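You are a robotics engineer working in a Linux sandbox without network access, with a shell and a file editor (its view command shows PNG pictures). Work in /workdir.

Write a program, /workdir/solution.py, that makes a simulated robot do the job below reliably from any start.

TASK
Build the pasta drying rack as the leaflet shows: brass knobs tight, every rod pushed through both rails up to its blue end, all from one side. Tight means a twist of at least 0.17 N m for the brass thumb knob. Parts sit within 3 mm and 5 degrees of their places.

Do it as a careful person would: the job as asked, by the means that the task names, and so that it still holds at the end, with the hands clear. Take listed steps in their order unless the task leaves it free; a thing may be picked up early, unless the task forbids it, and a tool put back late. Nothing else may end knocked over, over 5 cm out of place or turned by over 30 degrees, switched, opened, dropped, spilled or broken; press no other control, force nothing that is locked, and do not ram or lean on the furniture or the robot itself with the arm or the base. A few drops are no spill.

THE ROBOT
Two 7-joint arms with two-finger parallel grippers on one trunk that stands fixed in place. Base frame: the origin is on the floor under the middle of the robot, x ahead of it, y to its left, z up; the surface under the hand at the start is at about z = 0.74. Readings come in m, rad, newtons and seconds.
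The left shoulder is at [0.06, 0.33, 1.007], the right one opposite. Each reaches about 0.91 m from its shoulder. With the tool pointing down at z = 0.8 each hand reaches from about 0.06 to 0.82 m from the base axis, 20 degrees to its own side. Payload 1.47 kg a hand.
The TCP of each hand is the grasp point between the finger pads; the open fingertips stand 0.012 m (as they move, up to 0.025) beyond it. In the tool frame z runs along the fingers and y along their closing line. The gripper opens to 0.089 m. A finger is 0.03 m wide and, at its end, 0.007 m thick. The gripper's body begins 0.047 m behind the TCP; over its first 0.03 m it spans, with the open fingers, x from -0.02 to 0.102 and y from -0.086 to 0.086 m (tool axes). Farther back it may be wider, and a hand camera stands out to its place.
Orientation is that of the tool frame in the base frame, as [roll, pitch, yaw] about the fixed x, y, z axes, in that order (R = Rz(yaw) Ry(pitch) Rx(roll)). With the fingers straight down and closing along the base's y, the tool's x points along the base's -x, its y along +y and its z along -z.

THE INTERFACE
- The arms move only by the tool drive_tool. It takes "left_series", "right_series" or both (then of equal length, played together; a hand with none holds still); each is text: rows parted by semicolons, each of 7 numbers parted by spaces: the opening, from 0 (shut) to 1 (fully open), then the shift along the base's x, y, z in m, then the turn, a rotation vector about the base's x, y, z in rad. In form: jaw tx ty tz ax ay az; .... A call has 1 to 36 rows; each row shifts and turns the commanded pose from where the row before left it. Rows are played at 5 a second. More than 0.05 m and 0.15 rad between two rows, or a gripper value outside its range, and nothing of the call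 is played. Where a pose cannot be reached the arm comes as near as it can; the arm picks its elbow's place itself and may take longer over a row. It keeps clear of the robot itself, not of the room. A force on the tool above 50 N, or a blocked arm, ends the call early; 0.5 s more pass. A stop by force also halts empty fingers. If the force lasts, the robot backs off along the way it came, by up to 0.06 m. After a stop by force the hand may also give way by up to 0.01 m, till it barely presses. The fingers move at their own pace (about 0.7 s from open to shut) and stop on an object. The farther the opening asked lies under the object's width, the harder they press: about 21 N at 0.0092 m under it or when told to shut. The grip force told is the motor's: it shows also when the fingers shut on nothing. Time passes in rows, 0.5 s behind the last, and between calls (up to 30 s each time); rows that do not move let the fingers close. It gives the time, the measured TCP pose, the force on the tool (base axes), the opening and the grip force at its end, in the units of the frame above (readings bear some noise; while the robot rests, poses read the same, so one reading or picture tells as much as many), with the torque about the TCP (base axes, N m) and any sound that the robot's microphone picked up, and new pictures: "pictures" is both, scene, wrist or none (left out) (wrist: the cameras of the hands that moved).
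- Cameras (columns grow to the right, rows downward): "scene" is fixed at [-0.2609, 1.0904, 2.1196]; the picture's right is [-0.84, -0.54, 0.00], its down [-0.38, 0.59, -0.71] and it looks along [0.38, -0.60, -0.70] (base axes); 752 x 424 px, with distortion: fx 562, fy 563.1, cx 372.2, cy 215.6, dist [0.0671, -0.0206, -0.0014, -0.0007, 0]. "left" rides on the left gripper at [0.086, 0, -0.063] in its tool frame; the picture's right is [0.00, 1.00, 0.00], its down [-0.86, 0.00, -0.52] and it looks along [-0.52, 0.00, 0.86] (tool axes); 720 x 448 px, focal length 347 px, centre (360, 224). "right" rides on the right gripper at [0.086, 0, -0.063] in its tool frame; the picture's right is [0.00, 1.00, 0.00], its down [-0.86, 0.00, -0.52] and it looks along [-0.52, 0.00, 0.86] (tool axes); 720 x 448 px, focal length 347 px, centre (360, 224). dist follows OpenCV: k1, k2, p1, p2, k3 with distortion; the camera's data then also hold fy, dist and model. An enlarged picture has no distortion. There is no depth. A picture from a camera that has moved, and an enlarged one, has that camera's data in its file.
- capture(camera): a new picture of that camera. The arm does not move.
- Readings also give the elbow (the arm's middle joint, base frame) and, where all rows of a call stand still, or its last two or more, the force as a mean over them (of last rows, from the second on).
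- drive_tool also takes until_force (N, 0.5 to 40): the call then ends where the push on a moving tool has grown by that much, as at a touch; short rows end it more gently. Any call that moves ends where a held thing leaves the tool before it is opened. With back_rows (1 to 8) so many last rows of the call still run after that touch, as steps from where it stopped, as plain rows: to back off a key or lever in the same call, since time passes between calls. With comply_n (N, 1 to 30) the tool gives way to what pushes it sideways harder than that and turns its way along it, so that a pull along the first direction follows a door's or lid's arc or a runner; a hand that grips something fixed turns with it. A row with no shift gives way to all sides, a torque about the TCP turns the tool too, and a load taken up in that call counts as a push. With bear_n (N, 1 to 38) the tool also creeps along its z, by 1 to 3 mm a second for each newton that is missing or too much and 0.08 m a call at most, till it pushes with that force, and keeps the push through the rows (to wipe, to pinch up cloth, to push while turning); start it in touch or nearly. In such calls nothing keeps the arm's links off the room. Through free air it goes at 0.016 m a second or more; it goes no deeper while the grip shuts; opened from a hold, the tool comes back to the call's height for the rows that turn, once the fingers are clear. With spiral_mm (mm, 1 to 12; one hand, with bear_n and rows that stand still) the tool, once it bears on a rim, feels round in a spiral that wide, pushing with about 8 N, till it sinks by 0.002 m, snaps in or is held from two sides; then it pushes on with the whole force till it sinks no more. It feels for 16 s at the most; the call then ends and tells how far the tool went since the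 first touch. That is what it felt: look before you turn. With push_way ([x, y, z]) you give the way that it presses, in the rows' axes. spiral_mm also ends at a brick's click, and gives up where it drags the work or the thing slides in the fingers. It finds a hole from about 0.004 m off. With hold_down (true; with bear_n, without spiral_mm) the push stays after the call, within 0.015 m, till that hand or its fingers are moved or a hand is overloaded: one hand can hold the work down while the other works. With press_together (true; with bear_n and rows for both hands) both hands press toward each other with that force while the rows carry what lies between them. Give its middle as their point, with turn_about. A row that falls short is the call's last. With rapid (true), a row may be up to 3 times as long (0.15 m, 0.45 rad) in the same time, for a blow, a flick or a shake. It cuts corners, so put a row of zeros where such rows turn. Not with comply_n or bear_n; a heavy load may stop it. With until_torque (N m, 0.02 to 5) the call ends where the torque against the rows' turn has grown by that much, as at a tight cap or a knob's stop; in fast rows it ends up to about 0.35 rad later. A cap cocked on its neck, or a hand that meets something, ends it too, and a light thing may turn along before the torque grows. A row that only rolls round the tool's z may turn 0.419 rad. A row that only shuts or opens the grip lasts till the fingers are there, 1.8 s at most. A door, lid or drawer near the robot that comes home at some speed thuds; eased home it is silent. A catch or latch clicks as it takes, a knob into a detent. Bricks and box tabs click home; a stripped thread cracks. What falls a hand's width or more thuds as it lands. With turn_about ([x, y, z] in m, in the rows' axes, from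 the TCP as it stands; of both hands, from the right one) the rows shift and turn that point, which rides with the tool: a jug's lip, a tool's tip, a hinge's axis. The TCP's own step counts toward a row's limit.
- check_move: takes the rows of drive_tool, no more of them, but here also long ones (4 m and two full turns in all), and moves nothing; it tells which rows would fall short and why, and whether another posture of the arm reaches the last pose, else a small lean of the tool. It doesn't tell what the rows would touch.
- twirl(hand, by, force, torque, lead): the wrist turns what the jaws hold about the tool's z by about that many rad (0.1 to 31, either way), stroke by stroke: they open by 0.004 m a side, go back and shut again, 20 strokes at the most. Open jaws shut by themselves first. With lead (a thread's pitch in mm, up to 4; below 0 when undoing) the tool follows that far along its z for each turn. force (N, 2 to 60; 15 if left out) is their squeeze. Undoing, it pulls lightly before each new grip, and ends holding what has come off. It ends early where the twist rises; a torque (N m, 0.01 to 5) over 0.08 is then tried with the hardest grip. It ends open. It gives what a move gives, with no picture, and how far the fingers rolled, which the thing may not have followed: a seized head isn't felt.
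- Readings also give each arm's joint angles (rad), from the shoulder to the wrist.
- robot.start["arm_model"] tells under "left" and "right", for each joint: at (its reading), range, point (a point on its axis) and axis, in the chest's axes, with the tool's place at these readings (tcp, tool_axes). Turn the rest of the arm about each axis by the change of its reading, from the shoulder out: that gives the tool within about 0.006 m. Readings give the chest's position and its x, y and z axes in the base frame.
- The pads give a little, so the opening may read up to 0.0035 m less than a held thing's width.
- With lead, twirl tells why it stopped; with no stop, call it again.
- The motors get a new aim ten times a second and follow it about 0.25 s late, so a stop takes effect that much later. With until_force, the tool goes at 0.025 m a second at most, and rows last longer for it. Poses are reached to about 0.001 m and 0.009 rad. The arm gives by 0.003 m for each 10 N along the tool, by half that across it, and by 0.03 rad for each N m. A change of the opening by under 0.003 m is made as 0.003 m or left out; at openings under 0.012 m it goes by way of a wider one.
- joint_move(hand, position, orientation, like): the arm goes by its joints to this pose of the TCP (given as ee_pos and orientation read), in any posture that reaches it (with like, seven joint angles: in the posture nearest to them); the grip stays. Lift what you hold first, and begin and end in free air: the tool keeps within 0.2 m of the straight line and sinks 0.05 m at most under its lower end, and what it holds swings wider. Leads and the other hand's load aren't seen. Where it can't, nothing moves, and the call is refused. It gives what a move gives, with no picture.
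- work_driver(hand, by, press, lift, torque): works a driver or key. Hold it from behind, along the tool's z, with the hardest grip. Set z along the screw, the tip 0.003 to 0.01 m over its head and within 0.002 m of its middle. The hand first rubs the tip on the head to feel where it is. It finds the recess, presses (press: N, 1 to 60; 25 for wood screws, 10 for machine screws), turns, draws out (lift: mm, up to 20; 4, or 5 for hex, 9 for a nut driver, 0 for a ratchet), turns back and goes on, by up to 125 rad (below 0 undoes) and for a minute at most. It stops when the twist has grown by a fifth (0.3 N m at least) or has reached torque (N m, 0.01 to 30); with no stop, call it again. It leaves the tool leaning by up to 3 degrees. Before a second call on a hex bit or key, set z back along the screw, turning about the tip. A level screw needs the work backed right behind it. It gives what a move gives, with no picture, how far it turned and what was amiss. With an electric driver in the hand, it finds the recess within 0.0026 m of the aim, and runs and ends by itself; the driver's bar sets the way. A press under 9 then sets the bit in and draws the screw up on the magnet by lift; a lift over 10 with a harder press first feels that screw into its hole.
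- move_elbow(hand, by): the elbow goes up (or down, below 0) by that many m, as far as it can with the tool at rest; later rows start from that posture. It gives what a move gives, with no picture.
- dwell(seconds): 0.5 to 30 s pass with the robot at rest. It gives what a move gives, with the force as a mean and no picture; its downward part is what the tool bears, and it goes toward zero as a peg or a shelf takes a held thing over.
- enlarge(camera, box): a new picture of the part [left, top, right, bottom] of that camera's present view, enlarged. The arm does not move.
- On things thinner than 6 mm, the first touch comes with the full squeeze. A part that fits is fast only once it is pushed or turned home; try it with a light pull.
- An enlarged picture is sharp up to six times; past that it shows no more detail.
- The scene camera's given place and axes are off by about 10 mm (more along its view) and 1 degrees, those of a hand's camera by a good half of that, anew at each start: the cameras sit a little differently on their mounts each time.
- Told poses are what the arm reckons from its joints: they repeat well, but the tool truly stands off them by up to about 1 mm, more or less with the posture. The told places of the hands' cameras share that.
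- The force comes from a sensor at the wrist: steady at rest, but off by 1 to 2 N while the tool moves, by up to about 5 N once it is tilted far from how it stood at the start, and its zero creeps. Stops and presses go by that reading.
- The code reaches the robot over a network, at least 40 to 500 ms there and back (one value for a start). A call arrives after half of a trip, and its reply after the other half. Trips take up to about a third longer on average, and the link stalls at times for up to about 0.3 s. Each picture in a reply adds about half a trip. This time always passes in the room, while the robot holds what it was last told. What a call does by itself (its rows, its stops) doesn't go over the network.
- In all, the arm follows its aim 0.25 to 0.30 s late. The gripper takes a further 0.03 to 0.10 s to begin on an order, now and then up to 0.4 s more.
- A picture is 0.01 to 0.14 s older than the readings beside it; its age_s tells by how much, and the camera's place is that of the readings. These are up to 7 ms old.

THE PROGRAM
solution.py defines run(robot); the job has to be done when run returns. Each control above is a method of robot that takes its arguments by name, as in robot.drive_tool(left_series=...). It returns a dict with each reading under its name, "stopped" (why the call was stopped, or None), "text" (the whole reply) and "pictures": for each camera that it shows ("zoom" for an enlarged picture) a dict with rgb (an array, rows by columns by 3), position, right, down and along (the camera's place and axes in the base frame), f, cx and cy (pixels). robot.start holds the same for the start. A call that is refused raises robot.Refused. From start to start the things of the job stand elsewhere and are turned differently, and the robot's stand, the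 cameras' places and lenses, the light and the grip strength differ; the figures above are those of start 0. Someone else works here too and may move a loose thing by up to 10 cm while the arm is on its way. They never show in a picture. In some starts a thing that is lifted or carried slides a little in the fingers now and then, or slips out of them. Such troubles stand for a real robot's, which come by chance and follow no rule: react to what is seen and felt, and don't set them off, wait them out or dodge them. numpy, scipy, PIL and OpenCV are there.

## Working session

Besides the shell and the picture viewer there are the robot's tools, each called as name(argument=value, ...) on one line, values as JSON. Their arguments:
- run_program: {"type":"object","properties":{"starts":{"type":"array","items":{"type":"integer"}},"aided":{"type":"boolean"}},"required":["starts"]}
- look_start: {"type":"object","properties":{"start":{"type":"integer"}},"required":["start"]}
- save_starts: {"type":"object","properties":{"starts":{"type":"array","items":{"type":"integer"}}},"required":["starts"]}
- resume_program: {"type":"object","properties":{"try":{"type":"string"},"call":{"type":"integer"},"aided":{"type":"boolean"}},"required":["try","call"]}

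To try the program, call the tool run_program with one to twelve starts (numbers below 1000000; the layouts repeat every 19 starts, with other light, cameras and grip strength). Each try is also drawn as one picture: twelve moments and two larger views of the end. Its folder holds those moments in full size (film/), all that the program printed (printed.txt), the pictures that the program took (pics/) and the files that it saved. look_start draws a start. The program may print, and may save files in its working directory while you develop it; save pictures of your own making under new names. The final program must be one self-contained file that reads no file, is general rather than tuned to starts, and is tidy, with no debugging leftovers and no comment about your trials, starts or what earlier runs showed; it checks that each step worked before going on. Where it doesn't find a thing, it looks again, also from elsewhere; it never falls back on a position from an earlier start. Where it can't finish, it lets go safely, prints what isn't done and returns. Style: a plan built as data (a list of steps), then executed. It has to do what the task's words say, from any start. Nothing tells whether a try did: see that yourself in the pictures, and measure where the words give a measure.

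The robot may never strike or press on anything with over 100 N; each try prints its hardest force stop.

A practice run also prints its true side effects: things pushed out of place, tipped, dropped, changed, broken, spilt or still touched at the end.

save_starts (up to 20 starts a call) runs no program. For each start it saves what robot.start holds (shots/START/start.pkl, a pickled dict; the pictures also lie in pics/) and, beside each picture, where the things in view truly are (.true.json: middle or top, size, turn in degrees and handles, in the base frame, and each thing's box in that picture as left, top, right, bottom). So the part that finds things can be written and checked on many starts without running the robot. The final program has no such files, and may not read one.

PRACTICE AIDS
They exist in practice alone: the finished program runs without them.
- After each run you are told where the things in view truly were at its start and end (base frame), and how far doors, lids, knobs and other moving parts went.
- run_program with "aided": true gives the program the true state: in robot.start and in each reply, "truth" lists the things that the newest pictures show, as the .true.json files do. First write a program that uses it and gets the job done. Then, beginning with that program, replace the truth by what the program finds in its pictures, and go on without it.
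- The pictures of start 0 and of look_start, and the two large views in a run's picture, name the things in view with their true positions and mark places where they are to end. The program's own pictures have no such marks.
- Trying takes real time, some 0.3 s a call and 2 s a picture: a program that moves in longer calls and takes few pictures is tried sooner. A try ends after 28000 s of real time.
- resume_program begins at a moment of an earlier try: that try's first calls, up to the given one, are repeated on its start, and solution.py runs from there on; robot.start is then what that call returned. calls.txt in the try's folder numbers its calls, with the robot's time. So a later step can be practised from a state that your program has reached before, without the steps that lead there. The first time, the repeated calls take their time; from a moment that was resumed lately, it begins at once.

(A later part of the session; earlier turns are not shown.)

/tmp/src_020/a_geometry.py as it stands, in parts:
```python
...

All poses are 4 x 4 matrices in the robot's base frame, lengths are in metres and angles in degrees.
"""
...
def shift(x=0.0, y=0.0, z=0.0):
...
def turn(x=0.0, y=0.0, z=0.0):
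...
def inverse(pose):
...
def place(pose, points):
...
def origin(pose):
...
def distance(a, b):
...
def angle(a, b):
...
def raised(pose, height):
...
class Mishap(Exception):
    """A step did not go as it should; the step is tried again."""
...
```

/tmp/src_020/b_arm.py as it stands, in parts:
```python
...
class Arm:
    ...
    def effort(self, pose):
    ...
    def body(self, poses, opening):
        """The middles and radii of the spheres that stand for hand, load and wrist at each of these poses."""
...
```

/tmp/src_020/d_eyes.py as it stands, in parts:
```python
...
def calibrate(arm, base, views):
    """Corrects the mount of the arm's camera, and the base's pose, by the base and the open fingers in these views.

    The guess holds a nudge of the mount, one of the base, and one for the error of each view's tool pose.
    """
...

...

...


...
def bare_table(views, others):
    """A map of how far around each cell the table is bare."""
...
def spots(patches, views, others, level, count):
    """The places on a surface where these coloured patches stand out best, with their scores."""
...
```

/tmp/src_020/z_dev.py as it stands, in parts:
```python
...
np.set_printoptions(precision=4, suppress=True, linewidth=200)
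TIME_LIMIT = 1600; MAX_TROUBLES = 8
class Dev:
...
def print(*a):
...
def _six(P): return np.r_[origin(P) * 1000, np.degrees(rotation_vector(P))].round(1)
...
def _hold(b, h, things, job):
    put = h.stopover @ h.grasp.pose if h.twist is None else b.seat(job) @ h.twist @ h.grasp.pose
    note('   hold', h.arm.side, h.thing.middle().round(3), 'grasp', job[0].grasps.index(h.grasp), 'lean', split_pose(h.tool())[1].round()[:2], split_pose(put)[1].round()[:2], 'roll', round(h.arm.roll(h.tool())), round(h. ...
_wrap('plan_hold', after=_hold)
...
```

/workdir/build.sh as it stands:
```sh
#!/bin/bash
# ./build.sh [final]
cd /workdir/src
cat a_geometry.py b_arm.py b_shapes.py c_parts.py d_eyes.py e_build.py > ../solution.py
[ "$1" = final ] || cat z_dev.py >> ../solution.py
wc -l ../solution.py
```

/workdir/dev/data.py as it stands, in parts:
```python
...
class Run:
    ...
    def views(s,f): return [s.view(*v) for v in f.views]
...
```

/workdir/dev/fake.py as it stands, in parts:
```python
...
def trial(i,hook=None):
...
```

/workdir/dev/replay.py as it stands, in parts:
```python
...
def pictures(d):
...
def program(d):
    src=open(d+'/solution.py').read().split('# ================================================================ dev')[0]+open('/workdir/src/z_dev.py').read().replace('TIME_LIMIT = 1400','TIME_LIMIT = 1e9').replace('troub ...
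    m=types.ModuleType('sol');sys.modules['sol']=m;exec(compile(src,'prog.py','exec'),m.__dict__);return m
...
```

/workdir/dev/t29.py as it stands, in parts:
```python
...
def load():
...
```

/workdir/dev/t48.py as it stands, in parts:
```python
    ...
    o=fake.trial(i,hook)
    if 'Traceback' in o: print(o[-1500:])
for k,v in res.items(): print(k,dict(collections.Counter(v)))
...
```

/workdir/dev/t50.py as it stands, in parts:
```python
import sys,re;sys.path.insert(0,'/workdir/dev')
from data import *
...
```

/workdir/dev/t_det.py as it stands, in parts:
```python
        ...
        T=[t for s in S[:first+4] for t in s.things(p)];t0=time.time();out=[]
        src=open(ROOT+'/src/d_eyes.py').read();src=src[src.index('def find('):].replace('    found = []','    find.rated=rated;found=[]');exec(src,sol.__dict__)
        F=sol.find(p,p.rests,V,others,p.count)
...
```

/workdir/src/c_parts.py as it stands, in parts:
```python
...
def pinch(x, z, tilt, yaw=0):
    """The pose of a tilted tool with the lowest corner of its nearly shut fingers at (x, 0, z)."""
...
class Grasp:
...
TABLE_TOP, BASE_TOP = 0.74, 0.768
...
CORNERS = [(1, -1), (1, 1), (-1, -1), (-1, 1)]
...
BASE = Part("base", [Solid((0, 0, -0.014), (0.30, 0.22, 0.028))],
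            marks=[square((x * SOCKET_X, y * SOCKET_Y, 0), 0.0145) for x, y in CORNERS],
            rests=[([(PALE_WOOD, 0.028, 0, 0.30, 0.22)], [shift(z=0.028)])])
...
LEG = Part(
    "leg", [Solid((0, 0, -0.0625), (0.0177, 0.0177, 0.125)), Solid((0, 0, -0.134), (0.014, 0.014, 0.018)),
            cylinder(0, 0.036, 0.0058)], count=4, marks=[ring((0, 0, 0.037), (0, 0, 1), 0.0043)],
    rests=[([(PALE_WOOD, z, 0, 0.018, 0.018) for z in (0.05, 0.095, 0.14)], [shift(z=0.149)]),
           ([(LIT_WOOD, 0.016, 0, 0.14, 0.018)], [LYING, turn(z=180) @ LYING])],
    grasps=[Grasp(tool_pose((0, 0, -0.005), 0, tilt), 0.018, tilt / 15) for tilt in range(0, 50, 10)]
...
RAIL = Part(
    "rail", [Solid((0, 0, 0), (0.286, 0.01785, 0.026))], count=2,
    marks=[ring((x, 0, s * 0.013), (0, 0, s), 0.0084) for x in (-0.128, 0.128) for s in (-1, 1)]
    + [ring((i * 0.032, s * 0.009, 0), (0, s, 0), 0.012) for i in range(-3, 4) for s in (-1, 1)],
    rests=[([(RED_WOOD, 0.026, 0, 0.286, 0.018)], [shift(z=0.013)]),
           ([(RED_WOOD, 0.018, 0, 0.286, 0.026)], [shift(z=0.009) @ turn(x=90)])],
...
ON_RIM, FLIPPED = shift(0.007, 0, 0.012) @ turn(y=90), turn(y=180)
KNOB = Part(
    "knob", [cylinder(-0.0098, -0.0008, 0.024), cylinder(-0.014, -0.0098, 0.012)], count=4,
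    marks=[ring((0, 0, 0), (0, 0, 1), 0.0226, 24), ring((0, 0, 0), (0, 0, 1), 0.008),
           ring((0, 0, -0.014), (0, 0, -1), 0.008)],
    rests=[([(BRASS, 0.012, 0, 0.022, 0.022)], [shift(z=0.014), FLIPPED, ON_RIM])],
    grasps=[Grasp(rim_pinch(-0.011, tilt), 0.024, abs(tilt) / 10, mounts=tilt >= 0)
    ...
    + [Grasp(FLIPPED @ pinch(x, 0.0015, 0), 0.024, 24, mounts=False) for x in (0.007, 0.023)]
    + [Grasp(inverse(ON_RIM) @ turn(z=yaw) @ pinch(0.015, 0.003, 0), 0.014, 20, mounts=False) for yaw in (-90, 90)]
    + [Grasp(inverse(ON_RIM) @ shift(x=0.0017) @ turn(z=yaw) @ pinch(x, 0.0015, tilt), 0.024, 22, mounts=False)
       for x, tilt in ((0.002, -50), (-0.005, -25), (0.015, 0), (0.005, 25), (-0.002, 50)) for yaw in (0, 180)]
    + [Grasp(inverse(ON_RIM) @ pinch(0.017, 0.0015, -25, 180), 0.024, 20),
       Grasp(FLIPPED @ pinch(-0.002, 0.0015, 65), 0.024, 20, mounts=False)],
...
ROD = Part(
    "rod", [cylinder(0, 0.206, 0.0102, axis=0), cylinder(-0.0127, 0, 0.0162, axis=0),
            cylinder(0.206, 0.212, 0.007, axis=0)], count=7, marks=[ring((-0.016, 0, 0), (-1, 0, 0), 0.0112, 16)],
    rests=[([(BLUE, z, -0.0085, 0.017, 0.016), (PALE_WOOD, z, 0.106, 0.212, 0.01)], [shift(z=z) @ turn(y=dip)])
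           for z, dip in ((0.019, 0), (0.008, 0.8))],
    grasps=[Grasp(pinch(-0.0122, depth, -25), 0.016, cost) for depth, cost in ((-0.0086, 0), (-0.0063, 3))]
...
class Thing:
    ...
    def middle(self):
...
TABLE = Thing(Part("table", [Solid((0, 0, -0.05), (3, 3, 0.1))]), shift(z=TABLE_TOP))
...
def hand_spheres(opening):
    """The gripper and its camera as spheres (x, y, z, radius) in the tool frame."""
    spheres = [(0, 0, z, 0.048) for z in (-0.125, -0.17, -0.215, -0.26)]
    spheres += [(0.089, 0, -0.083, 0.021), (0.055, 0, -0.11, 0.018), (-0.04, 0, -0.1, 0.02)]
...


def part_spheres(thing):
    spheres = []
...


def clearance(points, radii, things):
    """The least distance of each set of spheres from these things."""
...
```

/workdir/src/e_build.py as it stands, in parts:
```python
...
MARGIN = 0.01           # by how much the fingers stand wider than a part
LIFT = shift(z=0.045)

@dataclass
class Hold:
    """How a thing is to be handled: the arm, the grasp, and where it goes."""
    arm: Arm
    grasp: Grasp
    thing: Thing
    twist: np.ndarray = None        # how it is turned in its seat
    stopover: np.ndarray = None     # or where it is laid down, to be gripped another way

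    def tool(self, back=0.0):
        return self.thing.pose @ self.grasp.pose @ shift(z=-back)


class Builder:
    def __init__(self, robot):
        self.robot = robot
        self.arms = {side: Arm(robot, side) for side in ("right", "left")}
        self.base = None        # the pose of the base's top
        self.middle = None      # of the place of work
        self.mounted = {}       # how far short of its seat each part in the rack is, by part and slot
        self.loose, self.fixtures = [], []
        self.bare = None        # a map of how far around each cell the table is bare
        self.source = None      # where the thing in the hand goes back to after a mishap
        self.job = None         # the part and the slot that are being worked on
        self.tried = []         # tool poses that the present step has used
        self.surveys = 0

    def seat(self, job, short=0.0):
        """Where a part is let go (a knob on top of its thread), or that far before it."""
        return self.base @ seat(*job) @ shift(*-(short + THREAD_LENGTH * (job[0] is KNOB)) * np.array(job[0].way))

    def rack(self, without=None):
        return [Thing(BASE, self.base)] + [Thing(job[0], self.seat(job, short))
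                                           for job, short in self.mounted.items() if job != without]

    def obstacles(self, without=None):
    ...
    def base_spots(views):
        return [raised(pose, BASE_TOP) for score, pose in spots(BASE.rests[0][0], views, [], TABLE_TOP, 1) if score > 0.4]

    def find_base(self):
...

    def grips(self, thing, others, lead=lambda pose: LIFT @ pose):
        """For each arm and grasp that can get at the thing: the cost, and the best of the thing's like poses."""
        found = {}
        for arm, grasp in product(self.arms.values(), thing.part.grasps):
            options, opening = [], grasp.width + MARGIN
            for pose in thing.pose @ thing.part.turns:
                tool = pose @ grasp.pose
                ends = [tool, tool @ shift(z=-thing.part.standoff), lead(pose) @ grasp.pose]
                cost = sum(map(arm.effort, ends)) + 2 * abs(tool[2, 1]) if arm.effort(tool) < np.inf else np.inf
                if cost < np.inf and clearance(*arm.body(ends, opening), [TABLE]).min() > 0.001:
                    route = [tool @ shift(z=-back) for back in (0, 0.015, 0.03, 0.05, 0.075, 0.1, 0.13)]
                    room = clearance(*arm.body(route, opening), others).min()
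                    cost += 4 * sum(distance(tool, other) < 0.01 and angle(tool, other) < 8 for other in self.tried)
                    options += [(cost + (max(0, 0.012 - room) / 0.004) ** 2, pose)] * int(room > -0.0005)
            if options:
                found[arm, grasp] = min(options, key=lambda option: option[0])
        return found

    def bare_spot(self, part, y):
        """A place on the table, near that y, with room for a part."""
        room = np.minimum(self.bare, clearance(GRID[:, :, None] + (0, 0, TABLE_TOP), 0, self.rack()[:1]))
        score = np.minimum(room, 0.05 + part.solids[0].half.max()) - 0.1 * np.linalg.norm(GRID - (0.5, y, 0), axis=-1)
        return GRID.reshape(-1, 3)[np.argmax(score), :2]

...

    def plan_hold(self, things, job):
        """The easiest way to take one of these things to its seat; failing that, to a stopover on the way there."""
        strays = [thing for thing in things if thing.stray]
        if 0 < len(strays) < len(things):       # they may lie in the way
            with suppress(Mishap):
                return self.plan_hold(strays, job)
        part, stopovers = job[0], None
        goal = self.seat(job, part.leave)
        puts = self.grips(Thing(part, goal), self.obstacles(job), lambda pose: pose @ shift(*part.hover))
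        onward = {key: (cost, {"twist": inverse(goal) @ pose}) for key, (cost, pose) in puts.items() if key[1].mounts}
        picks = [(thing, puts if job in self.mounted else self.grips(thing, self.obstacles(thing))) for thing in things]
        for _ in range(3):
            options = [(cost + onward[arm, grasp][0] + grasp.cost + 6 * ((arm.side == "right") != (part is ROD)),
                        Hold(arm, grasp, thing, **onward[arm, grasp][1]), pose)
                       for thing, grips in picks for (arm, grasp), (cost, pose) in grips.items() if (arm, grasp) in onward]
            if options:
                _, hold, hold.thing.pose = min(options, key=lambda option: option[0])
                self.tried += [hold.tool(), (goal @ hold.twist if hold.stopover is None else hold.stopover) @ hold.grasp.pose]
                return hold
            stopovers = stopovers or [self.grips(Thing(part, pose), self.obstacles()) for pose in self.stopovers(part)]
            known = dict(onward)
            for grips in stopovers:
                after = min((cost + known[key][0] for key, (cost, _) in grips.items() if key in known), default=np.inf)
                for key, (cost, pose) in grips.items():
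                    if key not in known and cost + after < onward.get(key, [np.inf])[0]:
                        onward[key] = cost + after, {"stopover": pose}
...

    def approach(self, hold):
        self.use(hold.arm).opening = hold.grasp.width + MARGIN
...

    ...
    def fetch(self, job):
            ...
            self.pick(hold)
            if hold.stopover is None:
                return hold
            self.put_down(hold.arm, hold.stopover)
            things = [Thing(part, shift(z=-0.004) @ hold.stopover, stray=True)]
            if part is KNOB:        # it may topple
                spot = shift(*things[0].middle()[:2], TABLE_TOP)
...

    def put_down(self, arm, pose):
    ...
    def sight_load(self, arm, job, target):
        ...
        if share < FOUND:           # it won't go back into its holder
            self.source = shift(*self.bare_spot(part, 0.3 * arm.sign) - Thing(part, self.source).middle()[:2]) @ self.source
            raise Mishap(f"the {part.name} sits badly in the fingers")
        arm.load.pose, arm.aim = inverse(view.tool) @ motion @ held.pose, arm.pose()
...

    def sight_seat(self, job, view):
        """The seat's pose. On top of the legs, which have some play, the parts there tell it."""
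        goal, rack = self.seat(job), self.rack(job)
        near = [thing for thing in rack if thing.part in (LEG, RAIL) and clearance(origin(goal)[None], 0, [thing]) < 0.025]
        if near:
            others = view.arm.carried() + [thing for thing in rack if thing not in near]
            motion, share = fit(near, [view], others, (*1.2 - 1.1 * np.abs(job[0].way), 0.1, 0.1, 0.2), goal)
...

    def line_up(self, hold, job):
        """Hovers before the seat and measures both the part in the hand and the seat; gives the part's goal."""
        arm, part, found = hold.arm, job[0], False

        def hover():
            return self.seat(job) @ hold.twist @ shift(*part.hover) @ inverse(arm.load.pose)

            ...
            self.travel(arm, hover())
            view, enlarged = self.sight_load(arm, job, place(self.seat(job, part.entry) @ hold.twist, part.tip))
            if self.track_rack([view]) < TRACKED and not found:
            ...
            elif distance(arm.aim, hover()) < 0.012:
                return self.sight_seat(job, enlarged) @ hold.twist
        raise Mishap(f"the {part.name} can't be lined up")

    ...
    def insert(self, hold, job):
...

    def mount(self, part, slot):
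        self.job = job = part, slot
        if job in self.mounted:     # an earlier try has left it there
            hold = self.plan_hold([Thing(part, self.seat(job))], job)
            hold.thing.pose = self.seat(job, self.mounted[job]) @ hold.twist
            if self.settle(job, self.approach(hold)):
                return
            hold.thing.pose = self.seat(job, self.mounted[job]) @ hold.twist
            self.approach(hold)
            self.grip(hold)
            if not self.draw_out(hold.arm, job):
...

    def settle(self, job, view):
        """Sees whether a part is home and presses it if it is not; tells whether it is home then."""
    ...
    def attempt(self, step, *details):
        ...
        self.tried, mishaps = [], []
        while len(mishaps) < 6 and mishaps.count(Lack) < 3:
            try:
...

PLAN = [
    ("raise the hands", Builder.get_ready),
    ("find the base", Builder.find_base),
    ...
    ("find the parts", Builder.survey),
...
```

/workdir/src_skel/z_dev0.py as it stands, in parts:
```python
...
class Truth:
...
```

```bash
cd /workdir && python3 - <<'E'
def edit(f,*pairs):
    s=open(f).read()
    for a,b in pairs:
        assert s.count(a)==1,(f,s.count(a),a)
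        s=s.replace(a,b)
    open(f,'w').write(s)
edit('src/a_geometry.py',('''All poses are 4 x 4''','''The hands' cameras are first calibrated on the base. Parts are spotted by colour and located by fitting the edges
of their known shapes to the pictures. Each part is measured again in the fingers before its seat, pushed home by
feel and checked. After a mishap the hands let go, the table is surveyed anew and the step is repeated.
The steps are listed in PLAN, at the end of the file.

All poses are 4 x 4'''))
s=open('src/c_parts.py').read()
a=s.index("    spheres = [(0, 0, z, 0.048)");b=s.index("def part_spheres")
open('src/c_parts.py','w').write(s[:a]+'''    body = [(0, 0, z, 0.048) for z in (-0.125, -0.17, -0.215, -0.26)]
    body += [(0, y, -0.074, 0.027) for y in (-0.025, 0.025)] + [(-0.04, 0, -0.1, 0.02)]
    camera = [(0.089, 0, -0.083, 0.021), (0.055, 0, -0.11, 0.018)]
    finger = [(x, y, z, 0.0035) for x in (-0.012, -0.004, 0.004, 0.012) for y, z in ((0.0035, 0.02), (0.0095, 0.009))]
    finger += [(x, 0.0063, z, 0.0063) for x in (-0.009, 0, 0.009) for z in (0.006, -0.005, -0.016)]
    finger += [(0, 0.013, -0.031, 0.013), (0, 0.028, -0.044, 0.011), (0, 0.042, -0.053, 0.011)]
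    both = [(x, side * (opening / 2 + y), z, radius) for side in (-1, 1) for x, y, z, radius in finger]
    return np.array(body + camera + both)


'''+s[b:])
edit('src/d_eyes.py',('''    """Corrects the mount of the arm's camera, and the base's pose, by the base and the open fingers in these views.

    The guess holds a nudge of the mount, one of the base, and one for the error of each view's tool pose.''',
'''    """Corrects the pose of the arm's camera, and that of the base, by the base and the open fingers in these views.

    The guess holds a nudge of the camera, one of the base, and one for the error of each view's tool pose.'''))
s=open('src/e_build.py').read()
a=s.index("    def plan_hold(self");b=s.index("    def approach(self")
open('src/e_build.py','w').write(s[:a]+'''    def plan_hold(self, things, job):
        """The easiest way to take one of these things to its seat; failing that, to a stopover on the way there."""
        strays = [thing for thing in things if thing.stray]
        if 0 < len(strays) < len(things):       # they may lie in the way
            with suppress(Mishap):
                return self.plan_hold(strays, job)
        part, stopovers = job[0], None
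        goal = self.seat(job, part.leave)
        puts = self.grips(Thing(part, goal), self.obstacles(job), lambda pose: pose @ shift(*part.hover))
        picks = {thing: puts if job in self.mounted else self.grips(thing, self.obstacles(thing)) for thing in things}
        onward = {(arm, grasp): Leg(cost, pose, twist=inverse(goal) @ pose)
                  for (arm, grasp), (cost, pose) in puts.items() if grasp.mounts}
        for _ in range(3):
            options = [(cost + onward[key].cost + handicap(*key, part), key, thing, pose)
                       for thing, grips in picks.items() for key, (cost, pose) in grips.items() if key in onward]
            if options:
                _, (arm, grasp), thing, thing.pose = min(options, key=lambda option: option[0])
                put = onward[arm, grasp]
                self.tried += [thing.pose @ grasp.pose, put.pose @ grasp.pose]
                return Hold(arm, grasp, thing, put)
            stopovers = stopovers or [self.grips(Thing(part, pose), self.obstacles()) for pose in self.stopovers(part)]
            onward = by_stopovers(stopovers, onward)
        raise Mishap(f"no {part.name} lies within reach")

'''.replace('Leg(','Put(')+s[b:])
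edit('src/e_build.py',
('''@dataclass
class Hold:
    """How a thing is to be handled: the arm, the grasp, and where it goes."""
    arm: Arm
    grasp: Grasp
    thing: Thing
    twist: np.ndarray = None        # how it is turned in its seat
    stopover: np.ndarray = None     # or where it is laid down, to be gripped another way

    def tool(self, back=0.0):
        return self.thing.pose @ self.grasp.pose @ shift(z=-back)
''','''@dataclass
class Put:
    """Where a part is let go: in its seat, or at a stopover on the table, to be gripped another way."""
    cost: float                 # of the whole way from there to its seat
    pose: np.ndarray
    twist: np.ndarray = None    # how it is turned in its seat; None at a stopover


@dataclass
class Hold:
    """How a thing is to be handled."""
    arm: Arm
    grasp: Grasp
    thing: Thing
    put: Put

    def tool(self, back=0.0):
        return self.thing.pose @ self.grasp.pose @ shift(z=-back)


def handicap(arm, grasp, part):
    """Rods are left to the right arm and all else to the left one, with the plainest grasp that will do."""
    return grasp.cost + 6 * ((arm.side == "right") != (part is ROD))


def by_stopovers(stopovers, known):
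    """Adds to the known puts, by arm and grasp, those at stopovers from where one of the known ones can go on."""
    added = {}
    for grips in stopovers:
        after = min((cost + known[key].cost for key, (cost, _) in grips.items() if key in known), default=np.inf)
        for key, (cost, pose) in grips.items():
            if cost + after < (added[key].cost if key in added else np.inf):
                added[key] = Put(cost + after, pose)
    return added | known
'''),
('''        return [raised(pose, BASE_TOP) for score, pose in spots(BASE.rests[0][0], views, [], TABLE_TOP, 1) if score > 0.4]
''','''        best = spots(BASE.rests[0][0], views, [], TABLE_TOP, 1)
        return [raised(pose, BASE_TOP) for score, pose in best if score > 0.4]
'''),
('''            if hold.stopover is None:
                return hold
            self.put_down(hold.arm, hold.stopover)
            things = [Thing(part, shift(z=-0.004) @ hold.stopover, stray=True)]
''','''            if hold.put.twist is not None:
                return hold
            self.put_down(hold.arm, hold.put.pose)
            things = [Thing(part, shift(z=-0.004) @ hold.put.pose, stray=True)]
'''),
('''            self.source = shift(*self.bare_spot(part, 0.3 * arm.sign) - Thing(part, self.source).middle()[:2]) @ self.source
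''','''            aside = self.bare_spot(part, 0.3 * arm.sign) - Thing(part, self.source).middle()[:2]
            self.source = shift(*aside) @ self.source
'''),
('''        near = [thing for thing in rack if thing.part in (LEG, RAIL) and clearance(origin(goal)[None], 0, [thing]) < 0.025]
''','''        near = [thing for thing in rack
                if thing.part in (LEG, RAIL) and clearance(origin(goal)[None], 0, [thing]) < 0.025]
'''),
('''        arm, part, found = hold.arm, job[0], False
''','''        arm, part, twist, found = hold.arm, job[0], hold.put.twist, False
'''),
("return self.seat(job) @ hold.twist @ shift(*part.hover)","return self.seat(job) @ twist @ shift(*part.hover)"),
("place(self.seat(job, part.entry) @ hold.twist, part.tip)","place(self.seat(job, part.entry) @ twist, part.tip)"),
("return self.sight_seat(job, enlarged) @ hold.twist","return self.sight_seat(job, enlarged) @ twist"),
('''    def mount(self, part, slot):
        self.job = job = part, slot
        if job in self.mounted:     # an earlier try has left it there
            hold = self.plan_hold([Thing(part, self.seat(job))], job)
            hold.thing.pose = self.seat(job, self.mounted[job]) @ hold.twist
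            if self.settle(job, self.approach(hold)):
                return
            hold.thing.pose = self.seat(job, self.mounted[job]) @ hold.twist
''','''    def mount(self, part, slot):
        """Brings a part home; one that is in the rack already is pressed home, or else put in anew."""
        self.job = job = part, slot
        if job in self.mounted:
            hold = self.plan_hold([Thing(part, self.seat(job))], job)
            hold.thing.pose = self.seat(job, self.mounted[job]) @ hold.put.twist
            if self.settle(job, self.approach(hold)):
                return
            hold.thing.pose = self.seat(job, self.mounted[job]) @ hold.put.twist
'''),
("while len(mishaps) < 6 and","while len(mishaps) < 8 and"),
)
edit('src/z_dev.py',
("put = h.stopover @ h.grasp.pose if h.twist is None else b.seat(job) @ h.twist @ h.grasp.pose","put = h.put.pose @ h.grasp.pose"),
("*(['STOPOVER', _six(h.stopover)] if h.twist is None else [])","*(['STOPOVER', _six(h.put.pose)] if h.put.twist is None else [])"),
("TIME_LIMIT = 1600; MAX_TROUBLES = 8","TIME_LIMIT = 2200; MAX_TROUBLES = 12"))
E
grep -n 'hold.twist\|hold.stopover' src/*.py dev/x_inject.py 2>/dev/null; ./build.sh; awk 'length>120{print FILENAME":"FNR": "length": "$0}' src/[a-e]*.py; (timeout 570 python3 dev/fake.py 'PRINT|STRETCH|ROLL|HIGH|Error|line |END|STOPOVER' 0 1 2 3 4 5 6 7 8 9 > /tmp/a.txt) & timeout 570 python3 dev/fake.py 'PRINT|STRETCH|ROLL|HIGH|Error|line |END|STOPOVER' 10 11 12 13 14 15 16 17 18 > /tmp/b.txt; wait; cat /tmp/a.txt /tmp/b.txt | cut -c1-160 | head -90
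```

```text
1637 ../solution.py
##### 0
PRINT The rack is built.
END t 894.6 calls 445
##### 1
PRINT The rack is built.
END t 897.6 calls 445
##### 2
PRINT The rack is built.
END t 894.2 calls 445
##### 3
PRINT The rack is built.
END t 899.0 calls 445
##### 4
PRINT Trouble in mount: no knob lies within reach
PRINT The rack is built.
END t 927.0 calls 461
##### 5
PRINT The rack is built.
END t 898.2 calls 445
##### 6
PRINT The rack is built.
END t 901.6 calls 445
##### 7
PRINT The rack is built.
END t 896.8 calls 445
##### 8
PRINT The rack is built.
END t 930.6 calls 456
##### 9
PRINT Trouble in mount: no knob lies within reach
PRINT The rack is built.
END t 914.6 calls 454
##### 10
PRINT The rack is built.
END t 912.8 calls 454
##### 11
PRINT Trouble in mount: no knob lies within reach
PRINT The rack is built.
END t 935.8 calls 463
##### 12
PRINT Trouble in mount: no knob lies within reach
PRINT The rack is built.
END t 929.0 calls 461
##### 13
PRINT The rack is built.
END t 907.6 calls 452
##### 14
PRINT The rack is built.
END t 912.0 calls 452
##### 15
PRINT The rack is built.
END t 921.2 calls 453
##### 16
PRINT The rack is built.
END t 895.8 calls 445
##### 17
PRINT The rack is built.
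END t 900.2 calls 445
##### 18
PRINT The rack is built.
END t 893.2 calls 445
```

```bash
cd /workdir && python3 dev/fake.py 'PRINT|hold.* 0.74[0-9]\]|find knob|=== mount knob' 4 11 | cut -c1-200; python3 - <<'E'
import json
for i in (4,9,11,12):
    th={}
    for c in('scene','left','right'):
        for t in json.load(open(f'/workdir/shots/{i}/pics/000_{c}.true.json'))['things']: th[t['name'],tuple(t['centre'])]=t
    print(i,[k[1] for k in th if 'knob' in k[0]])
E
```

```text
##### 4
   find knob 4 of 4 0s [[0.542, 0.34, 0.749], [0.534, 0.502, 0.749], [0.522, 0.38, 0.749], [0.514, 0.542, 0.749]]
=== mount knob (1, -1) t 217.8 call 131
   hold left [0.542 0.34  0.749] grasp 4 lean [-17. -10.] [ -7. -19.] roll -61 14 stretch 0.37 0.6
=== mount knob (1, 1) t 331.4 call 171
   hold left [0.514 0.542 0.749] grasp 3 lean [10. -0.] [-3. -9.] roll 65 1 stretch 0.41 0.58
=== mount knob (-1, -1) t 445.8 call 211
   hold left [0.534 0.502 0.749] grasp 2 lean [-0.  0.] [0. 0.] roll -5 27 stretch 0.43 0.49
=== mount knob (-1, 1) t 555.8 call 250
PRINT Trouble in mount: no knob lies within reach
   find knob 1 of 1 0s [[0.542, 0.34, 0.749]]
PRINT The rack is built.
##### 11
   find knob 4 of 4 0s [[0.59, 0.343, 0.749], [0.781, 0.33, 0.749], [0.57, 0.383, 0.749], [0.761, 0.37, 0.749]]
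=== mount knob (1, -1) t 223.2 call 133
   hold left [0.781 0.33  0.749] grasp 4 lean [-14. -14.] [ -7. -19.] roll -45 17 stretch 0.59 0.6
=== mount knob (1, 1) t 337.0 call 173
   hold left [0.59  0.343 0.749] grasp 3 lean [-9. -5.] [-4. -9.] roll -61 4 stretch 0.44 0.57
=== mount knob (-1, -1) t 449.0 call 213
   hold left [0.761 0.37  0.749] grasp 3 lean [-9. -5.] [-4. -9.] roll -63 31 stretch 0.61 0.46
=== mount knob (-1, 1) t 560.8 call 252
PRINT Trouble in mount: no knob lies within reach
   find knob 1 of 1 0s [[0.59, 0.343, 0.749]]
PRINT The rack is built.
4 [(0.542, 0.34, 0.747), (0.534, 0.502, 0.747)]
9 [(0.347, 0.427, 0.747), (0.487, 0.286, 0.747)]
11 [(0.59, 0.343, 0.747), (0.781, 0.33, 0.747)]
12 [(0.7, 0.296, 0.747), (0.586, 0.347, 0.747)]
```

```bash
cd /workdir && cat > dev/t51.py <<'E'
import sys,os,time,numpy as np
sys.path.insert(0,'/workdir/dev');import fake
def hook(m,T):
    m.TIME_LIMIT=1e9;m.MAX_TROUBLES=1e9
    def x(b):
        b.base=m.shift(.5226,-.0294,.768)@m.turn(z=-7)
        rods=[t for t in b.loose if t.part is m.ROD]
        for yaw in range(0,360,30):
            b.mounted={(m.LEG,c):0. for c in m.CORNERS}|{(m.RAIL,s):0. for s in(-1,1)}|{(m.KNOB,c):0. for c in m.CORNERS[:3]}
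            t=m.Thing(m.KNOB,m.shift(.414,.123,.74)@m.turn(z=yaw)@m.ON_RIM,stray=True);b.loose=rods+[t];b.bare=m.bare_table([],b.obstacles());b.tried=[];t0=time.time()
            g=b.grips(t,b.obstacles(t));print(yaw,[(a.side[0],m.KNOB.grasps.index(k),round(c,1)) for (a,k),(c,p) in g.items()],flush=True)
            if yaw==180:
                h=b.plan_hold([t],(m.KNOB,(-1,1)));print('  plan',h.arm.side,m.KNOB.grasps.index(h.grasp),h.put.pose.round(2).tolist(),round(time.time()-t0))
    m.PLAN=m.PLAN[:7]+[('x',x)]
o=fake.trial(11,hook)
if 'Traceback' in o: print(o[-1500:])
E
python3 dev/t51.py
```

```text
< truncated: earlier output is in /tmp/bash_jobs.1000/6de81622e71b/stdout >

30 [('r', 29, np.float64(9.9)), ('l', 29, np.float64(6.2))]
60 [('r', 22, np.float64(10.4)), ('r', 29, np.float64(6.8)), ('l', 22, np.float64(8.7)), ('l', 27, np.float64(7.4)), ('l', 29, np.float64(1.8))]
90 [('r', 22, np.float64(3.1)), ('r', 29, np.float64(1.3)), ('l', 22, np.float64(7.3)), ('l', 27, np.float64(2.1)), ('l', 29, np.float64(4.7))]
120 [('r', 27, np.float64(15.0)), ('r', 29, np.float64(2.3)), ('l', 27, np.float64(9.6)), ('l', 29, np.float64(12.8))]
150 [('r', 27, np.float64(11.3)), ('r', 29, np.float64(12.0)), ('l', 27, np.float64(11.4))]
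180 []
0 []
30 [('r', 29, np.float64(9.9)), ('l', 29, np.float64(6.2))]
60 [('r', 22, np.float64(10.4)), ('r', 29, np.float64(6.8)), ('l', 22, np.float64(8.7)), ('l', 27, np.float64(7.4)), ('l', 29, np.float64(1.8))]
90 [('r', 22, np.float64(3.1)), ('r', 29, np.float64(1.3)), ('l', 22, np.float64(7.3)), ('l', 27, np.float64(2.1)), ('l', 29, np.float64(4.7))]
120 [('r', 27, np.float64(15.0)), ('r', 29, np.float64(2.3)), ('l', 27, np.float64(9.6)), ('l', 29, np.float64(12.8))]
150 [('r', 27, np.float64(11.3)), ('r', 29, np.float64(12.0)), ('l', 27, np.float64(11.4))]
180 []
0 []
30 [('r', 29, np.float64(9.9)), ('l', 29, np.float64(6.2))]
60 [('r', 22, np.float64(10.4)), ('r', 29, np.float64(6.8)), ('l', 22, np.float64(8.7)), ('l', 27, np.float64(7.4)), ('l', 29, np.float64(1.8))]
90 [('r', 22, np.float64(3.1)), ('r', 29, np.float64(1.3)), ('l', 22, np.float64(7.3)), ('l', 27, np.float64(2.1)), ('l', 29, np.float64(4.7))]
120 [('r', 27, np.float64(15.0)), ('r', 29, np.float64(2.3)), ('l', 27, np.float64(9.6)), ('l', 29, np.float64(12.8))]
150 [('r', 27, np.float64(11.3)), ('r', 29, np.float64(12.0)), ('l', 27, np.float64(11.4))]
180 []
0 []
30 [('r', 29, np.float64(9.9)), ('l', 29, np.float64(6.2))]
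60 [('r', 22, np.float64(10.4)), ('r', 29, np.float64(6.8)), ('l', 22, np.float64(8.7)), ('l', 27, np.float64(7.4)), ('l', 29, np.float64(1.8))]
90 [('r', 22, np.float64(3.1)), ('r', 29, np.float64(1.3)), ('l', 22, np.float64(7.3)), ('l', 27, np.float64(2.1)), ('l', 29, np.float64(4.7))]
120 [('r', 27, np.float64(15.0)), ('r', 29, np.float64(2.3)), ('l', 27, np.float64(9.6)), ('l', 29, np.float64(12.8))]
150 [('r', 27, np.float64(11.3)), ('r', 29, np.float64(12.0)), ('l', 27, np.float64(11.4))]
180 []
0 []
30 [('r', 29, np.float64(9.9)), ('l', 29, np.float64(6.2))]
60 [('r', 22, np.float64(10.4)), ('r', 29, np.float64(6.8)), ('l', 22, np.float64(8.7)), ('l', 27, np.float64(7.4)), ('l', 29, np.float64(1.8))]
90 [('r', 22, np.float64(3.1)), ('r', 29, np.float64(1.3)), ('l', 22, np.float64(7.3)), ('l', 27, np.float64(2.1)), ('l', 29, np.float64(4.7))]
120 [('r', 27, np.float64(15.0)), ('r', 29, np.float64(2.3)), ('l', 27, np.float64(9.6)), ('l', 29, np.float64(12.8))]
150 [('r', 27, np.float64(11.3)), ('r', 29, np.float64(12.0)), ('l', 27, np.float64(11.4))]
180 []
0 []
30 [('r', 29, np.float64(9.9)), ('l', 29, np.float64(6.2))]
60 [('r', 22, np.float64(10.4)), ('r', 29, np.float64(6.8)), ('l', 22, np.float64(8.7)), ('l', 27, np.float64(7.4)), ('l', 29, np.float64(1.8))]
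90 [('r', 22, np.float64(3.1)), ('r', 29, np.float64(1.3)), ('l', 22, np.float64(7.3)), ('l', 27, np.float64(2.1)), ('l', 29, np.float64(4.7))]
120 [('r', 27, np.float64(15.0)), ('r', 29, np.float64(2.3)), ('l', 27, np.float64(9.6)), ('l', 29, np.float64(12.8))]
150 [('r', 27, np.float64(11.3)), ('r', 29, np.float64(12.0)), ('l', 27, np.float64(11.4))]
180 []
0 []
30 [('r', 29, np.float64(9.9)), ('l', 29, np.float64(6.2))]
60 [('r', 22, np.float64(10.4)), ('r', 29, np.float64(6.8)), ('l', 22, np.float64(8.7)), ('l', 27, np.float64(7.4)), ('l', 29, np.float64(1.8))]
90 [('r', 22, np.float64(3.1)), ('r', 29, np.float64(1.3)), ('l', 22, np.float64(7.3)), ('l', 27, np.float64(2.1)), ('l', 29, np.float64(4.7))]
120 [('r', 27, np.float64(15.0)), ('r', 29, np.float64(2.3)), ('l', 27, np.float64(9.6)), ('l', 29, np.float64(12.8))]
150 [('r', 27, np.float64(11.3)), ('r', 29, np.float64(12.0)), ('l', 27, np.float64(11.4))]
180 []
Still running in the background as job /tmp/bash_jobs.1000/6de81622e71b (pid 10353).
```

```bash
kill -- -$(cat /tmp/bash_jobs.1000/6de81622e71b/pid) 2>/dev/null; cd /workdir && cat > dev/ed.py <<'E'
def edit(f,*pairs):
    s=open(f).read()
    for a,b in pairs:
        assert s.count(a)==1,(f,s.count(a),a)
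        s=s.replace(a,b)
    open(f,'w').write(s)
def between(f,start,end,new):
    s=open(f).read();a=s.index(start);b=s.index(end,a)
    open(f,'w').write(s[:a]+new+s[b:])
E
python3 - <<'E'
import sys;sys.path.insert(0,'dev')
from ed import *
between('src/c_parts.py',"    + [Grasp(inverse(ON_RIM) @ turn(z=yaw) @ pinch(0.015","    + [Grasp(inverse(ON_RIM) @ pinch(0.017",
'''    + [Grasp(inverse(ON_RIM) @ turn(z=yaw) @ pinch(x, 0.002, tilt), width, 20 + abs(tilt) / 10, mounts=False)
       for yaw, width in ((0, 0.024), (90, 0.014), (180, 0.024), (270, 0.014))
       for x, tilt in ((0.002, -50), (-0.005, -25), (0.015, 0), (0.005, 25), (-0.002, 50))]
''')
between('src/e_build.py',"    def grips(self","    def bare_spot",'''    def grips(self, thing, others, lead=lambda pose: LIFT @ pose):
        """For each arm and grasp that can get at the thing: the cost, and the best of the thing's like poses."""
        found = {}
        for arm, grasp in product(self.arms.values(), thing.part.grasps):
            least, opening = np.inf, grasp.width + MARGIN
            for pose in thing.pose @ thing.part.turns:
                tool = pose @ grasp.pose
                if arm.effort(tool) >= least:
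                    continue
                ends = [tool, tool @ shift(z=-thing.part.standoff), lead(pose) @ grasp.pose]
                cost = sum(map(arm.effort, ends)) + 2 * abs(tool[2, 1])
                if cost >= least or clearance(*arm.body(ends, opening), [TABLE]).min() < 0.001:
                    continue
                route = [tool @ shift(z=-back) for back in (0, 0.015, 0.03, 0.05, 0.075, 0.1, 0.13)]
                room = clearance(*arm.body(route, opening), others).min()
                cost += (max(0, 0.012 - room) / 0.004) ** 2
                cost += 4 * sum(distance(tool, other) < 0.01 and angle(tool, other) < 8 for other in self.tried)
                if room > -0.0005 and cost < least:
                    least, found[arm, grasp] = cost, (cost, pose)
        return found

''')
edit('dev/t51.py',("                h=b.plan_hold([t],(m.KNOB,(-1,1)));print","                h=b.plan_hold([t],(m.KNOB,(-1,1)));print"),("range(0,360,30)","(0,15,165,180,195)"),("    m.PLAN=m.PLAN[:7]+[('x',x)]","    m.PLAN=m.PLAN[:7]+[('x',x)];m.Builder.attempt=lambda b,step,*d:(setattr(m.Dev,'builder',b),step(b,*d),1)"),("round(c,1)","round(float(c),1)"))
E
./build.sh; timeout 500 python3 dev/t51.py > /tmp/a.txt 2>&1 & timeout 500 python3 dev/t48.py up,rim,flip,upbase,rimbase,flipbase 8 1 3 5 11 > /tmp/b.txt; wait; cat /tmp/a.txt /tmp/b.txt
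```

```text
1640 ../solution.py
0 [('r', 32, 7.0), ('r', 33, 4.0), ('r', 35, 8.3), ('l', 25, 1.0), ('l', 26, 0.9), ('l', 32, 9.6), ('l', 33, 6.6), ('l', 35, 12.7)]
15 [('r', 25, 16.2), ('r', 26, 15.6), ('r', 32, 9.6), ('r', 33, 6.9), ('r', 35, 6.4), ('l', 25, 2.3), ('l', 26, 2.0), ('l', 32, 15.7), ('l', 33, 11.9), ('l', 35, 13.5)]
165 [('r', 22, 7.3), ('r', 23, 5.2), ('r', 25, 8.2), ('l', 22, 7.9), ('l', 23, 4.9), ('l', 25, 10.7), ('l', 35, 1.7), ('l', 36, 1.5)]
180 [('r', 22, 7.0), ('r', 23, 4.0), ('r', 25, 8.3), ('l', 22, 9.6), ('l', 23, 6.6), ('l', 25, 12.7), ('l', 35, 1.0), ('l', 36, 0.9)]
  plan left 35 [[0.43, 0.75, 0.5, 0.5], [0.25, 0.43, -0.87, 0.29], [-0.87, 0.5, 0.0, 0.76], [0.0, 0.0, 0.0, 1.0]] 71
195 [('r', 22, 9.6), ('r', 23, 6.9), ('r', 25, 6.4), ('r', 35, 16.2), ('r', 36, 15.6), ('l', 22, 15.7), ('l', 23, 11.9), ('l', 25, 13.5), ('l', 35, 2.3), ('l', 36, 2.0)]
up {'ok': 30, 'nopick': 2}
rim {'ok': 23, 'nopick': 9}
flip {'ok': 28, 'nopick': 4}
upbase {'ok': 24, 'nopick': 8}
rimbase {'ok': 22, 'nopick': 10}
flipbase {'ok': 31, 'nopick': 1}
[(('flipbase', 10), 2), (('flipbase', 11), 1), (('flipbase', 38), 5), (('rim', 21), 1), (('rim', 35), 1), (('rim', 37), 1), (('rimbase', 17), 2), (('rimbase', 26), 1), (('rimbase', 27), 1), (('rimbase', 36), 1), (('up', 7), 1), (('upbase', 0), 3), (('upbase', 1), 1), (('upbase', 6), 1)]
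```

```bash
cd /workdir && (timeout 560 python3 dev/fake.py 'PRINT|STRETCH|ROLL|HIGH|Error|line |END|STOPOVER' 0 3 8 10 13 15 > /tmp/a.txt) & cd /workdir; timeout 560 python3 dev/t41.py rim 1 > /tmp/b.txt; wait; cat /tmp/a.txt /tmp/b.txt | cut -c1-200
```

```text
##### 0
PRINT The rack is built.
END t 894.6 calls 445
##### 3
PRINT The rack is built.
END t 899.0 calls 445
##### 8
PRINT The rack is built.
END t 930.6 calls 456
##### 10
PRINT The rack is built.
END t 912.8 calls 454
##### 13
PRINT The rack is built.
END t 907.6 calls 452
##### 15
PRINT The rack is built.
END t 921.2 calls 453
```

```bash
cd /workdir && sed -e 's/(0,15,165,180,195)/(180,)/' dev/t51.py > /tmp/t51p.py && timeout 500 python3 -m cProfile -s tottime /tmp/t51p.py | head -24 | cut -c1-150
```

```text
180 [('r', 22, 7.0), ('r', 23, 4.0), ('r', 25, 8.3), ('l', 22, 9.6), ('l', 23, 6.6), ('l', 25, 12.7), ('l', 35, 1.0), ('l', 36, 0.9)]
  plan left 35 [[0.43, 0.75, 0.5, 0.5], [0.25, 0.43, -0.87, 0.29], [-0.87, 0.5, 0.0, 0.76], [0.0, 0.0, 0.0, 1.0]] 77
         61397068 function calls (61382269 primitive calls) in 79.370 seconds

   Ordered by: internal time

   ncalls  tottime  percall  cumtime  percall filename:lineno(function)
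  2208082    7.745    0.000   16.423    0.000 _linalg.py:2623(norm)
  2185159    6.845    0.000    6.845    0.000 {method 'reduce' of 'numpy.ufunc' objects}
   597027    6.139    0.000   13.500    0.000 solution.py:357(gap)
  1168192    5.704    0.000    6.291    0.000 solution.py:45(place)
   279607    4.590    0.000   15.345    0.000 numeric.py:1556(cross)
   279357    3.742    0.000   29.217    0.000 solution.py:89(split_pose)
  1677838    3.683    0.000    5.791    0.000 numeric.py:1420(normalize_axis_tuple)
   644648    3.600    0.000   11.895    0.000 solution.py:179(wrist)
   924163    2.707    0.000    8.552    0.000 solution.py:73(unit)
   838821    2.602    0.000    9.514    0.000 numeric.py:1482(moveaxis)
   282639    2.366    0.000    2.366    0.000 {Rodrigues}
    64122    2.080    0.000   22.412    0.000 solution.py:567(clearance)
   872382    2.040    0.000    2.830    0.000 _twodim_base_impl.py:176(eye)
      111    1.411    0.013   77.138    0.695 solution.py:1194(grips)
   719857    1.387    0.000    3.831    0.000 solution.py:22(frame)
   279374    1.235    0.000    1.235    0.000 solution.py:167(bearing)
  4000971    1.200    0.000    1.200    0.000 {built-in method numpy.asarray}
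```

```bash
cd /workdir && cat $(find . -name x_inject.py | head -1); find . -name x_inject.py
```

```text
# ---- forced drops within the real flow
Dev.drop = None; Dev.todo = None
_play = Arm.play
def _p(arm, poses, openings=None, pictures="none", **options):
    if Dev.drop is not None and arm.load and len(poses) > 1 and not options:
        if Dev.drop < len(poses):
            k = max(int(Dev.drop), 0); Dev.drop = None; w = float(arm.reading('finger_gap')) + 0.006; arm.load = None
            note('   DROP at', origin(poses[k]).round(3), 'row', k, 'of', len(poses))
            poses = poses[:k + 4]; _play(arm, poses, [0] * k + [w] * (len(poses) - k)); raise Slip('forced')
        Dev.drop -= len(poses)
    return _play(arm, poses, openings, pictures, **options)
Arm.play = _p
_fetch = Builder.fetch
def _ft(b, job):
    if Dev.todo is None:
        Dev.rng = rng = np.random.default_rng(int(Dev.robot.start['left_ee_pos'][1] * 1e4) + 1000)
        Dev.todo = [(KNOB, CORNERS[rng.integers(4)]), [(LEG, CORNERS[rng.integers(4)]), (LEG, CORNERS[rng.integers(4)]), (RAIL, (-1, 1)[rng.integers(2)]), (ROD, int(rng.integers(-3, 4)))][rng.integers(4)]]
        note('   TODO', [(p.name, s) for p, s in Dev.todo])
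    Dev.drop = None
    if job in Dev.todo: Dev.todo.remove(job); Dev.drop = Dev.rng.uniform(2, 14)
    return _fetch(b, job)
Builder.fetch = _ft
_lg = Builder.let_go
def _l(b): Dev.drop = None; _lg(b)
Builder.let_go = _l
./dev/x_inject.py
```

```bash
cd /workdir && ./build.sh final && sed -n '/^def pinch/,/^def seat/p' solution.py | sed -n '1,20p;75,105p' && sed -n '/^    def attempt/,$p' solution.py
```

```text
1546 ../solution.py
def pinch(x, z, tilt, yaw=0):
    """The pose of a tilted tool with the lowest corner of its nearly shut fingers at (x, 0, z)."""
    return tool_pose((x, 0, z), yaw, tilt) @ shift(x=np.copysign(0.015, tilt), z=-FINGERTIP)


def rim_pinch(z, tilt):
    """The more a hand leans, the nearer to the low corner of its fingertips it holds a knob."""
    return pinch(np.copysign(max(0.006, 0.015 - 0.0004 * abs(tilt)) - 0.004 * (abs(tilt) > 50), tilt), z, tilt)


# Colours as lowest hue, highest hue, least saturation and deepest crease of shadow.
GREEN, BRASS, BLUE = (-170, -108, 0.1, 9), (-105, -68, 0.36, 9), (70, 170, 0.3, 9)
PALE_WOOD, LIT_WOOD, RED_WOOD = (-100, -46, 0.16, 9), (-100, -46, 0.16, 0.08), (-46, -5, 0.2, 9)


@dataclass(eq=False)
class Grasp:
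    pose: np.ndarray            # of the tool, in the part's frame
    width: float
    cost: float
    tip=(0, 0, -0.135), tail=(0, 0, 0.037), hover=(0, 0, 0.058), entry=0.018,
    search=[shift(x, y) for x, y in around(0.002)])

RAIL = Part(
    "rail", [Solid((0, 0, 0), (0.286, 0.01785, 0.026))], count=2,
    marks=[ring((x, 0, s * 0.013), (0, 0, s), 0.0084) for x in (-0.128, 0.128) for s in (-1, 1)]
    + [ring((i * 0.032, s * 0.009, 0), (0, s, 0), 0.012) for i in range(-3, 4) for s in (-1, 1)],
    rests=[([(RED_WOOD, 0.026, 0, 0.286, 0.018)], [shift(z=0.013)]),
           ([(RED_WOOD, 0.018, 0, 0.286, 0.026)], [shift(z=0.009) @ turn(x=90)])],
    grasps=[Grasp(pinch(x + 0.015 - 0.0004 * tilt, -0.009, tilt), 0.018, tilt / 15 + abs(x) / 0.02)
            for x in (0, -0.015, 0.015, -0.03, 0.03) for tilt in (0, 10, 20, 30)]
    + [Grasp(turn(x=side) @ pinch(0.015 - 0.0004 * tilt, -0.007, tilt), 0.026, 20 + tilt / 15)
       for side in (-90, 90) for tilt in (0, 25)],
    turns=[turn(z=a) for a in (0, 180)], standoff=0.05, slide=(0.1, 5, 3),
    tip=(-0.128, 0, 0), tail=(0, 0, 0.013), hover=(0, 0, 0.067), entry=0.037,
    search=[shift(x, y) for x, y in around(0.0023)])

ON_RIM, FLIPPED = shift(0.007, 0, 0.012) @ turn(y=90), turn(y=180)
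KNOB = Part(
    "knob", [cylinder(-0.0098, -0.0008, 0.024), cylinder(-0.014, -0.0098, 0.012)], count=4,
    marks=[ring((0, 0, 0), (0, 0, 1), 0.0226, 24), ring((0, 0, 0), (0, 0, 1), 0.008),
           ring((0, 0, -0.014), (0, 0, -1), 0.008)],
    rests=[([(BRASS, 0.012, 0, 0.022, 0.022)], [shift(z=0.014), FLIPPED, ON_RIM])],
    grasps=[Grasp(rim_pinch(-0.011, tilt), 0.024, abs(tilt) / 10, mounts=tilt >= 0)
            for tilt in (-35, -20, 0, 10, 20, 30, 40, 55)]
    + [Grasp(pinch(x, -0.011, 0), 0.024, 4) for x in (0.007, 0.023)]
    + [Grasp(FLIPPED @ rim_pinch(0.0015, tilt), 0.024, 20, mounts=False) for tilt in (-35, -20, 0, 30, 45)]
    + [Grasp(FLIPPED @ pinch(x, 0.0015, 0), 0.024, 24, mounts=False) for x in (0.007, 0.023)]
    + [Grasp(inverse(ON_RIM) @ turn(z=yaw) @ pinch(x, 0.002, tilt), width, 20 + abs(tilt) / 10, mounts=False)
       for yaw, width in ((0, 0.024), (90, 0.014), (180, 0.024), (270, 0.014))
       for x, tilt in ((0.002, -50), (-0.005, -25), (0.015, 0), (0.005, 25), (-0.002, 50))]
    def attempt(self, step, *details):
        """Carries out one step, with fresh looks after each mishap; tells whether it was done."""
        self.tried, mishaps = [], []
        while len(mishaps) < 8 and mishaps.count(Lack) < 3:
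            try:
                if mishaps and self.surveys:
                    self.survey()
                step(self, *details)
                return True
            except (Mishap, self.robot.Refused) as mishap:
                print(f"Trouble in {step.__name__}: {mishap}")
                mishaps.append(type(mishap))
                self.tried = [] if isinstance(mishap, Slip) else self.tried
                self.let_go()
        return False


PLAN = [
    ("raise the hands", Builder.get_ready),
    ("find the base", Builder.find_base),
    *[(f"calibrate the {side} camera", Builder.calibrate, side) for side in ("left", "right")],
    ("find the parts", Builder.survey),
    ("note their holders", Builder.note_holders),
    ("bring the base within reach", Builder.draw_in),
    *[(f"leg {corner}", Builder.mount, LEG, corner) for corner in CORNERS],
    *[(f"rail {side}", Builder.mount, RAIL, side) for side in (-1, 1)],
    *[step for corner in CORNERS for step in ((f"knob {corner}", Builder.mount, KNOB, corner),
                                              (f"tighten knob {corner}", Builder.tighten, corner))],
    *[(f"rod {hole}", Builder.mount, ROD, hole) for hole in HOLES],
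    # Rods creep back while later ones are pushed in, so each is measured and pressed home once more.
    *[(f"check rod {hole}", Builder.mount, ROD, hole) for hole in HOLES],
    ("clear the hands", Builder.finish),
]


def run(robot):
    builder = Builder(robot)
    for index, (_, *step) in enumerate(PLAN):
        if not builder.attempt(*step):
            builder.attempt(Builder.finish)
            print("Not done:", ", ".join(name for name, *_ in PLAN[index:-1]))
            return
    print("The rack is built.")
```

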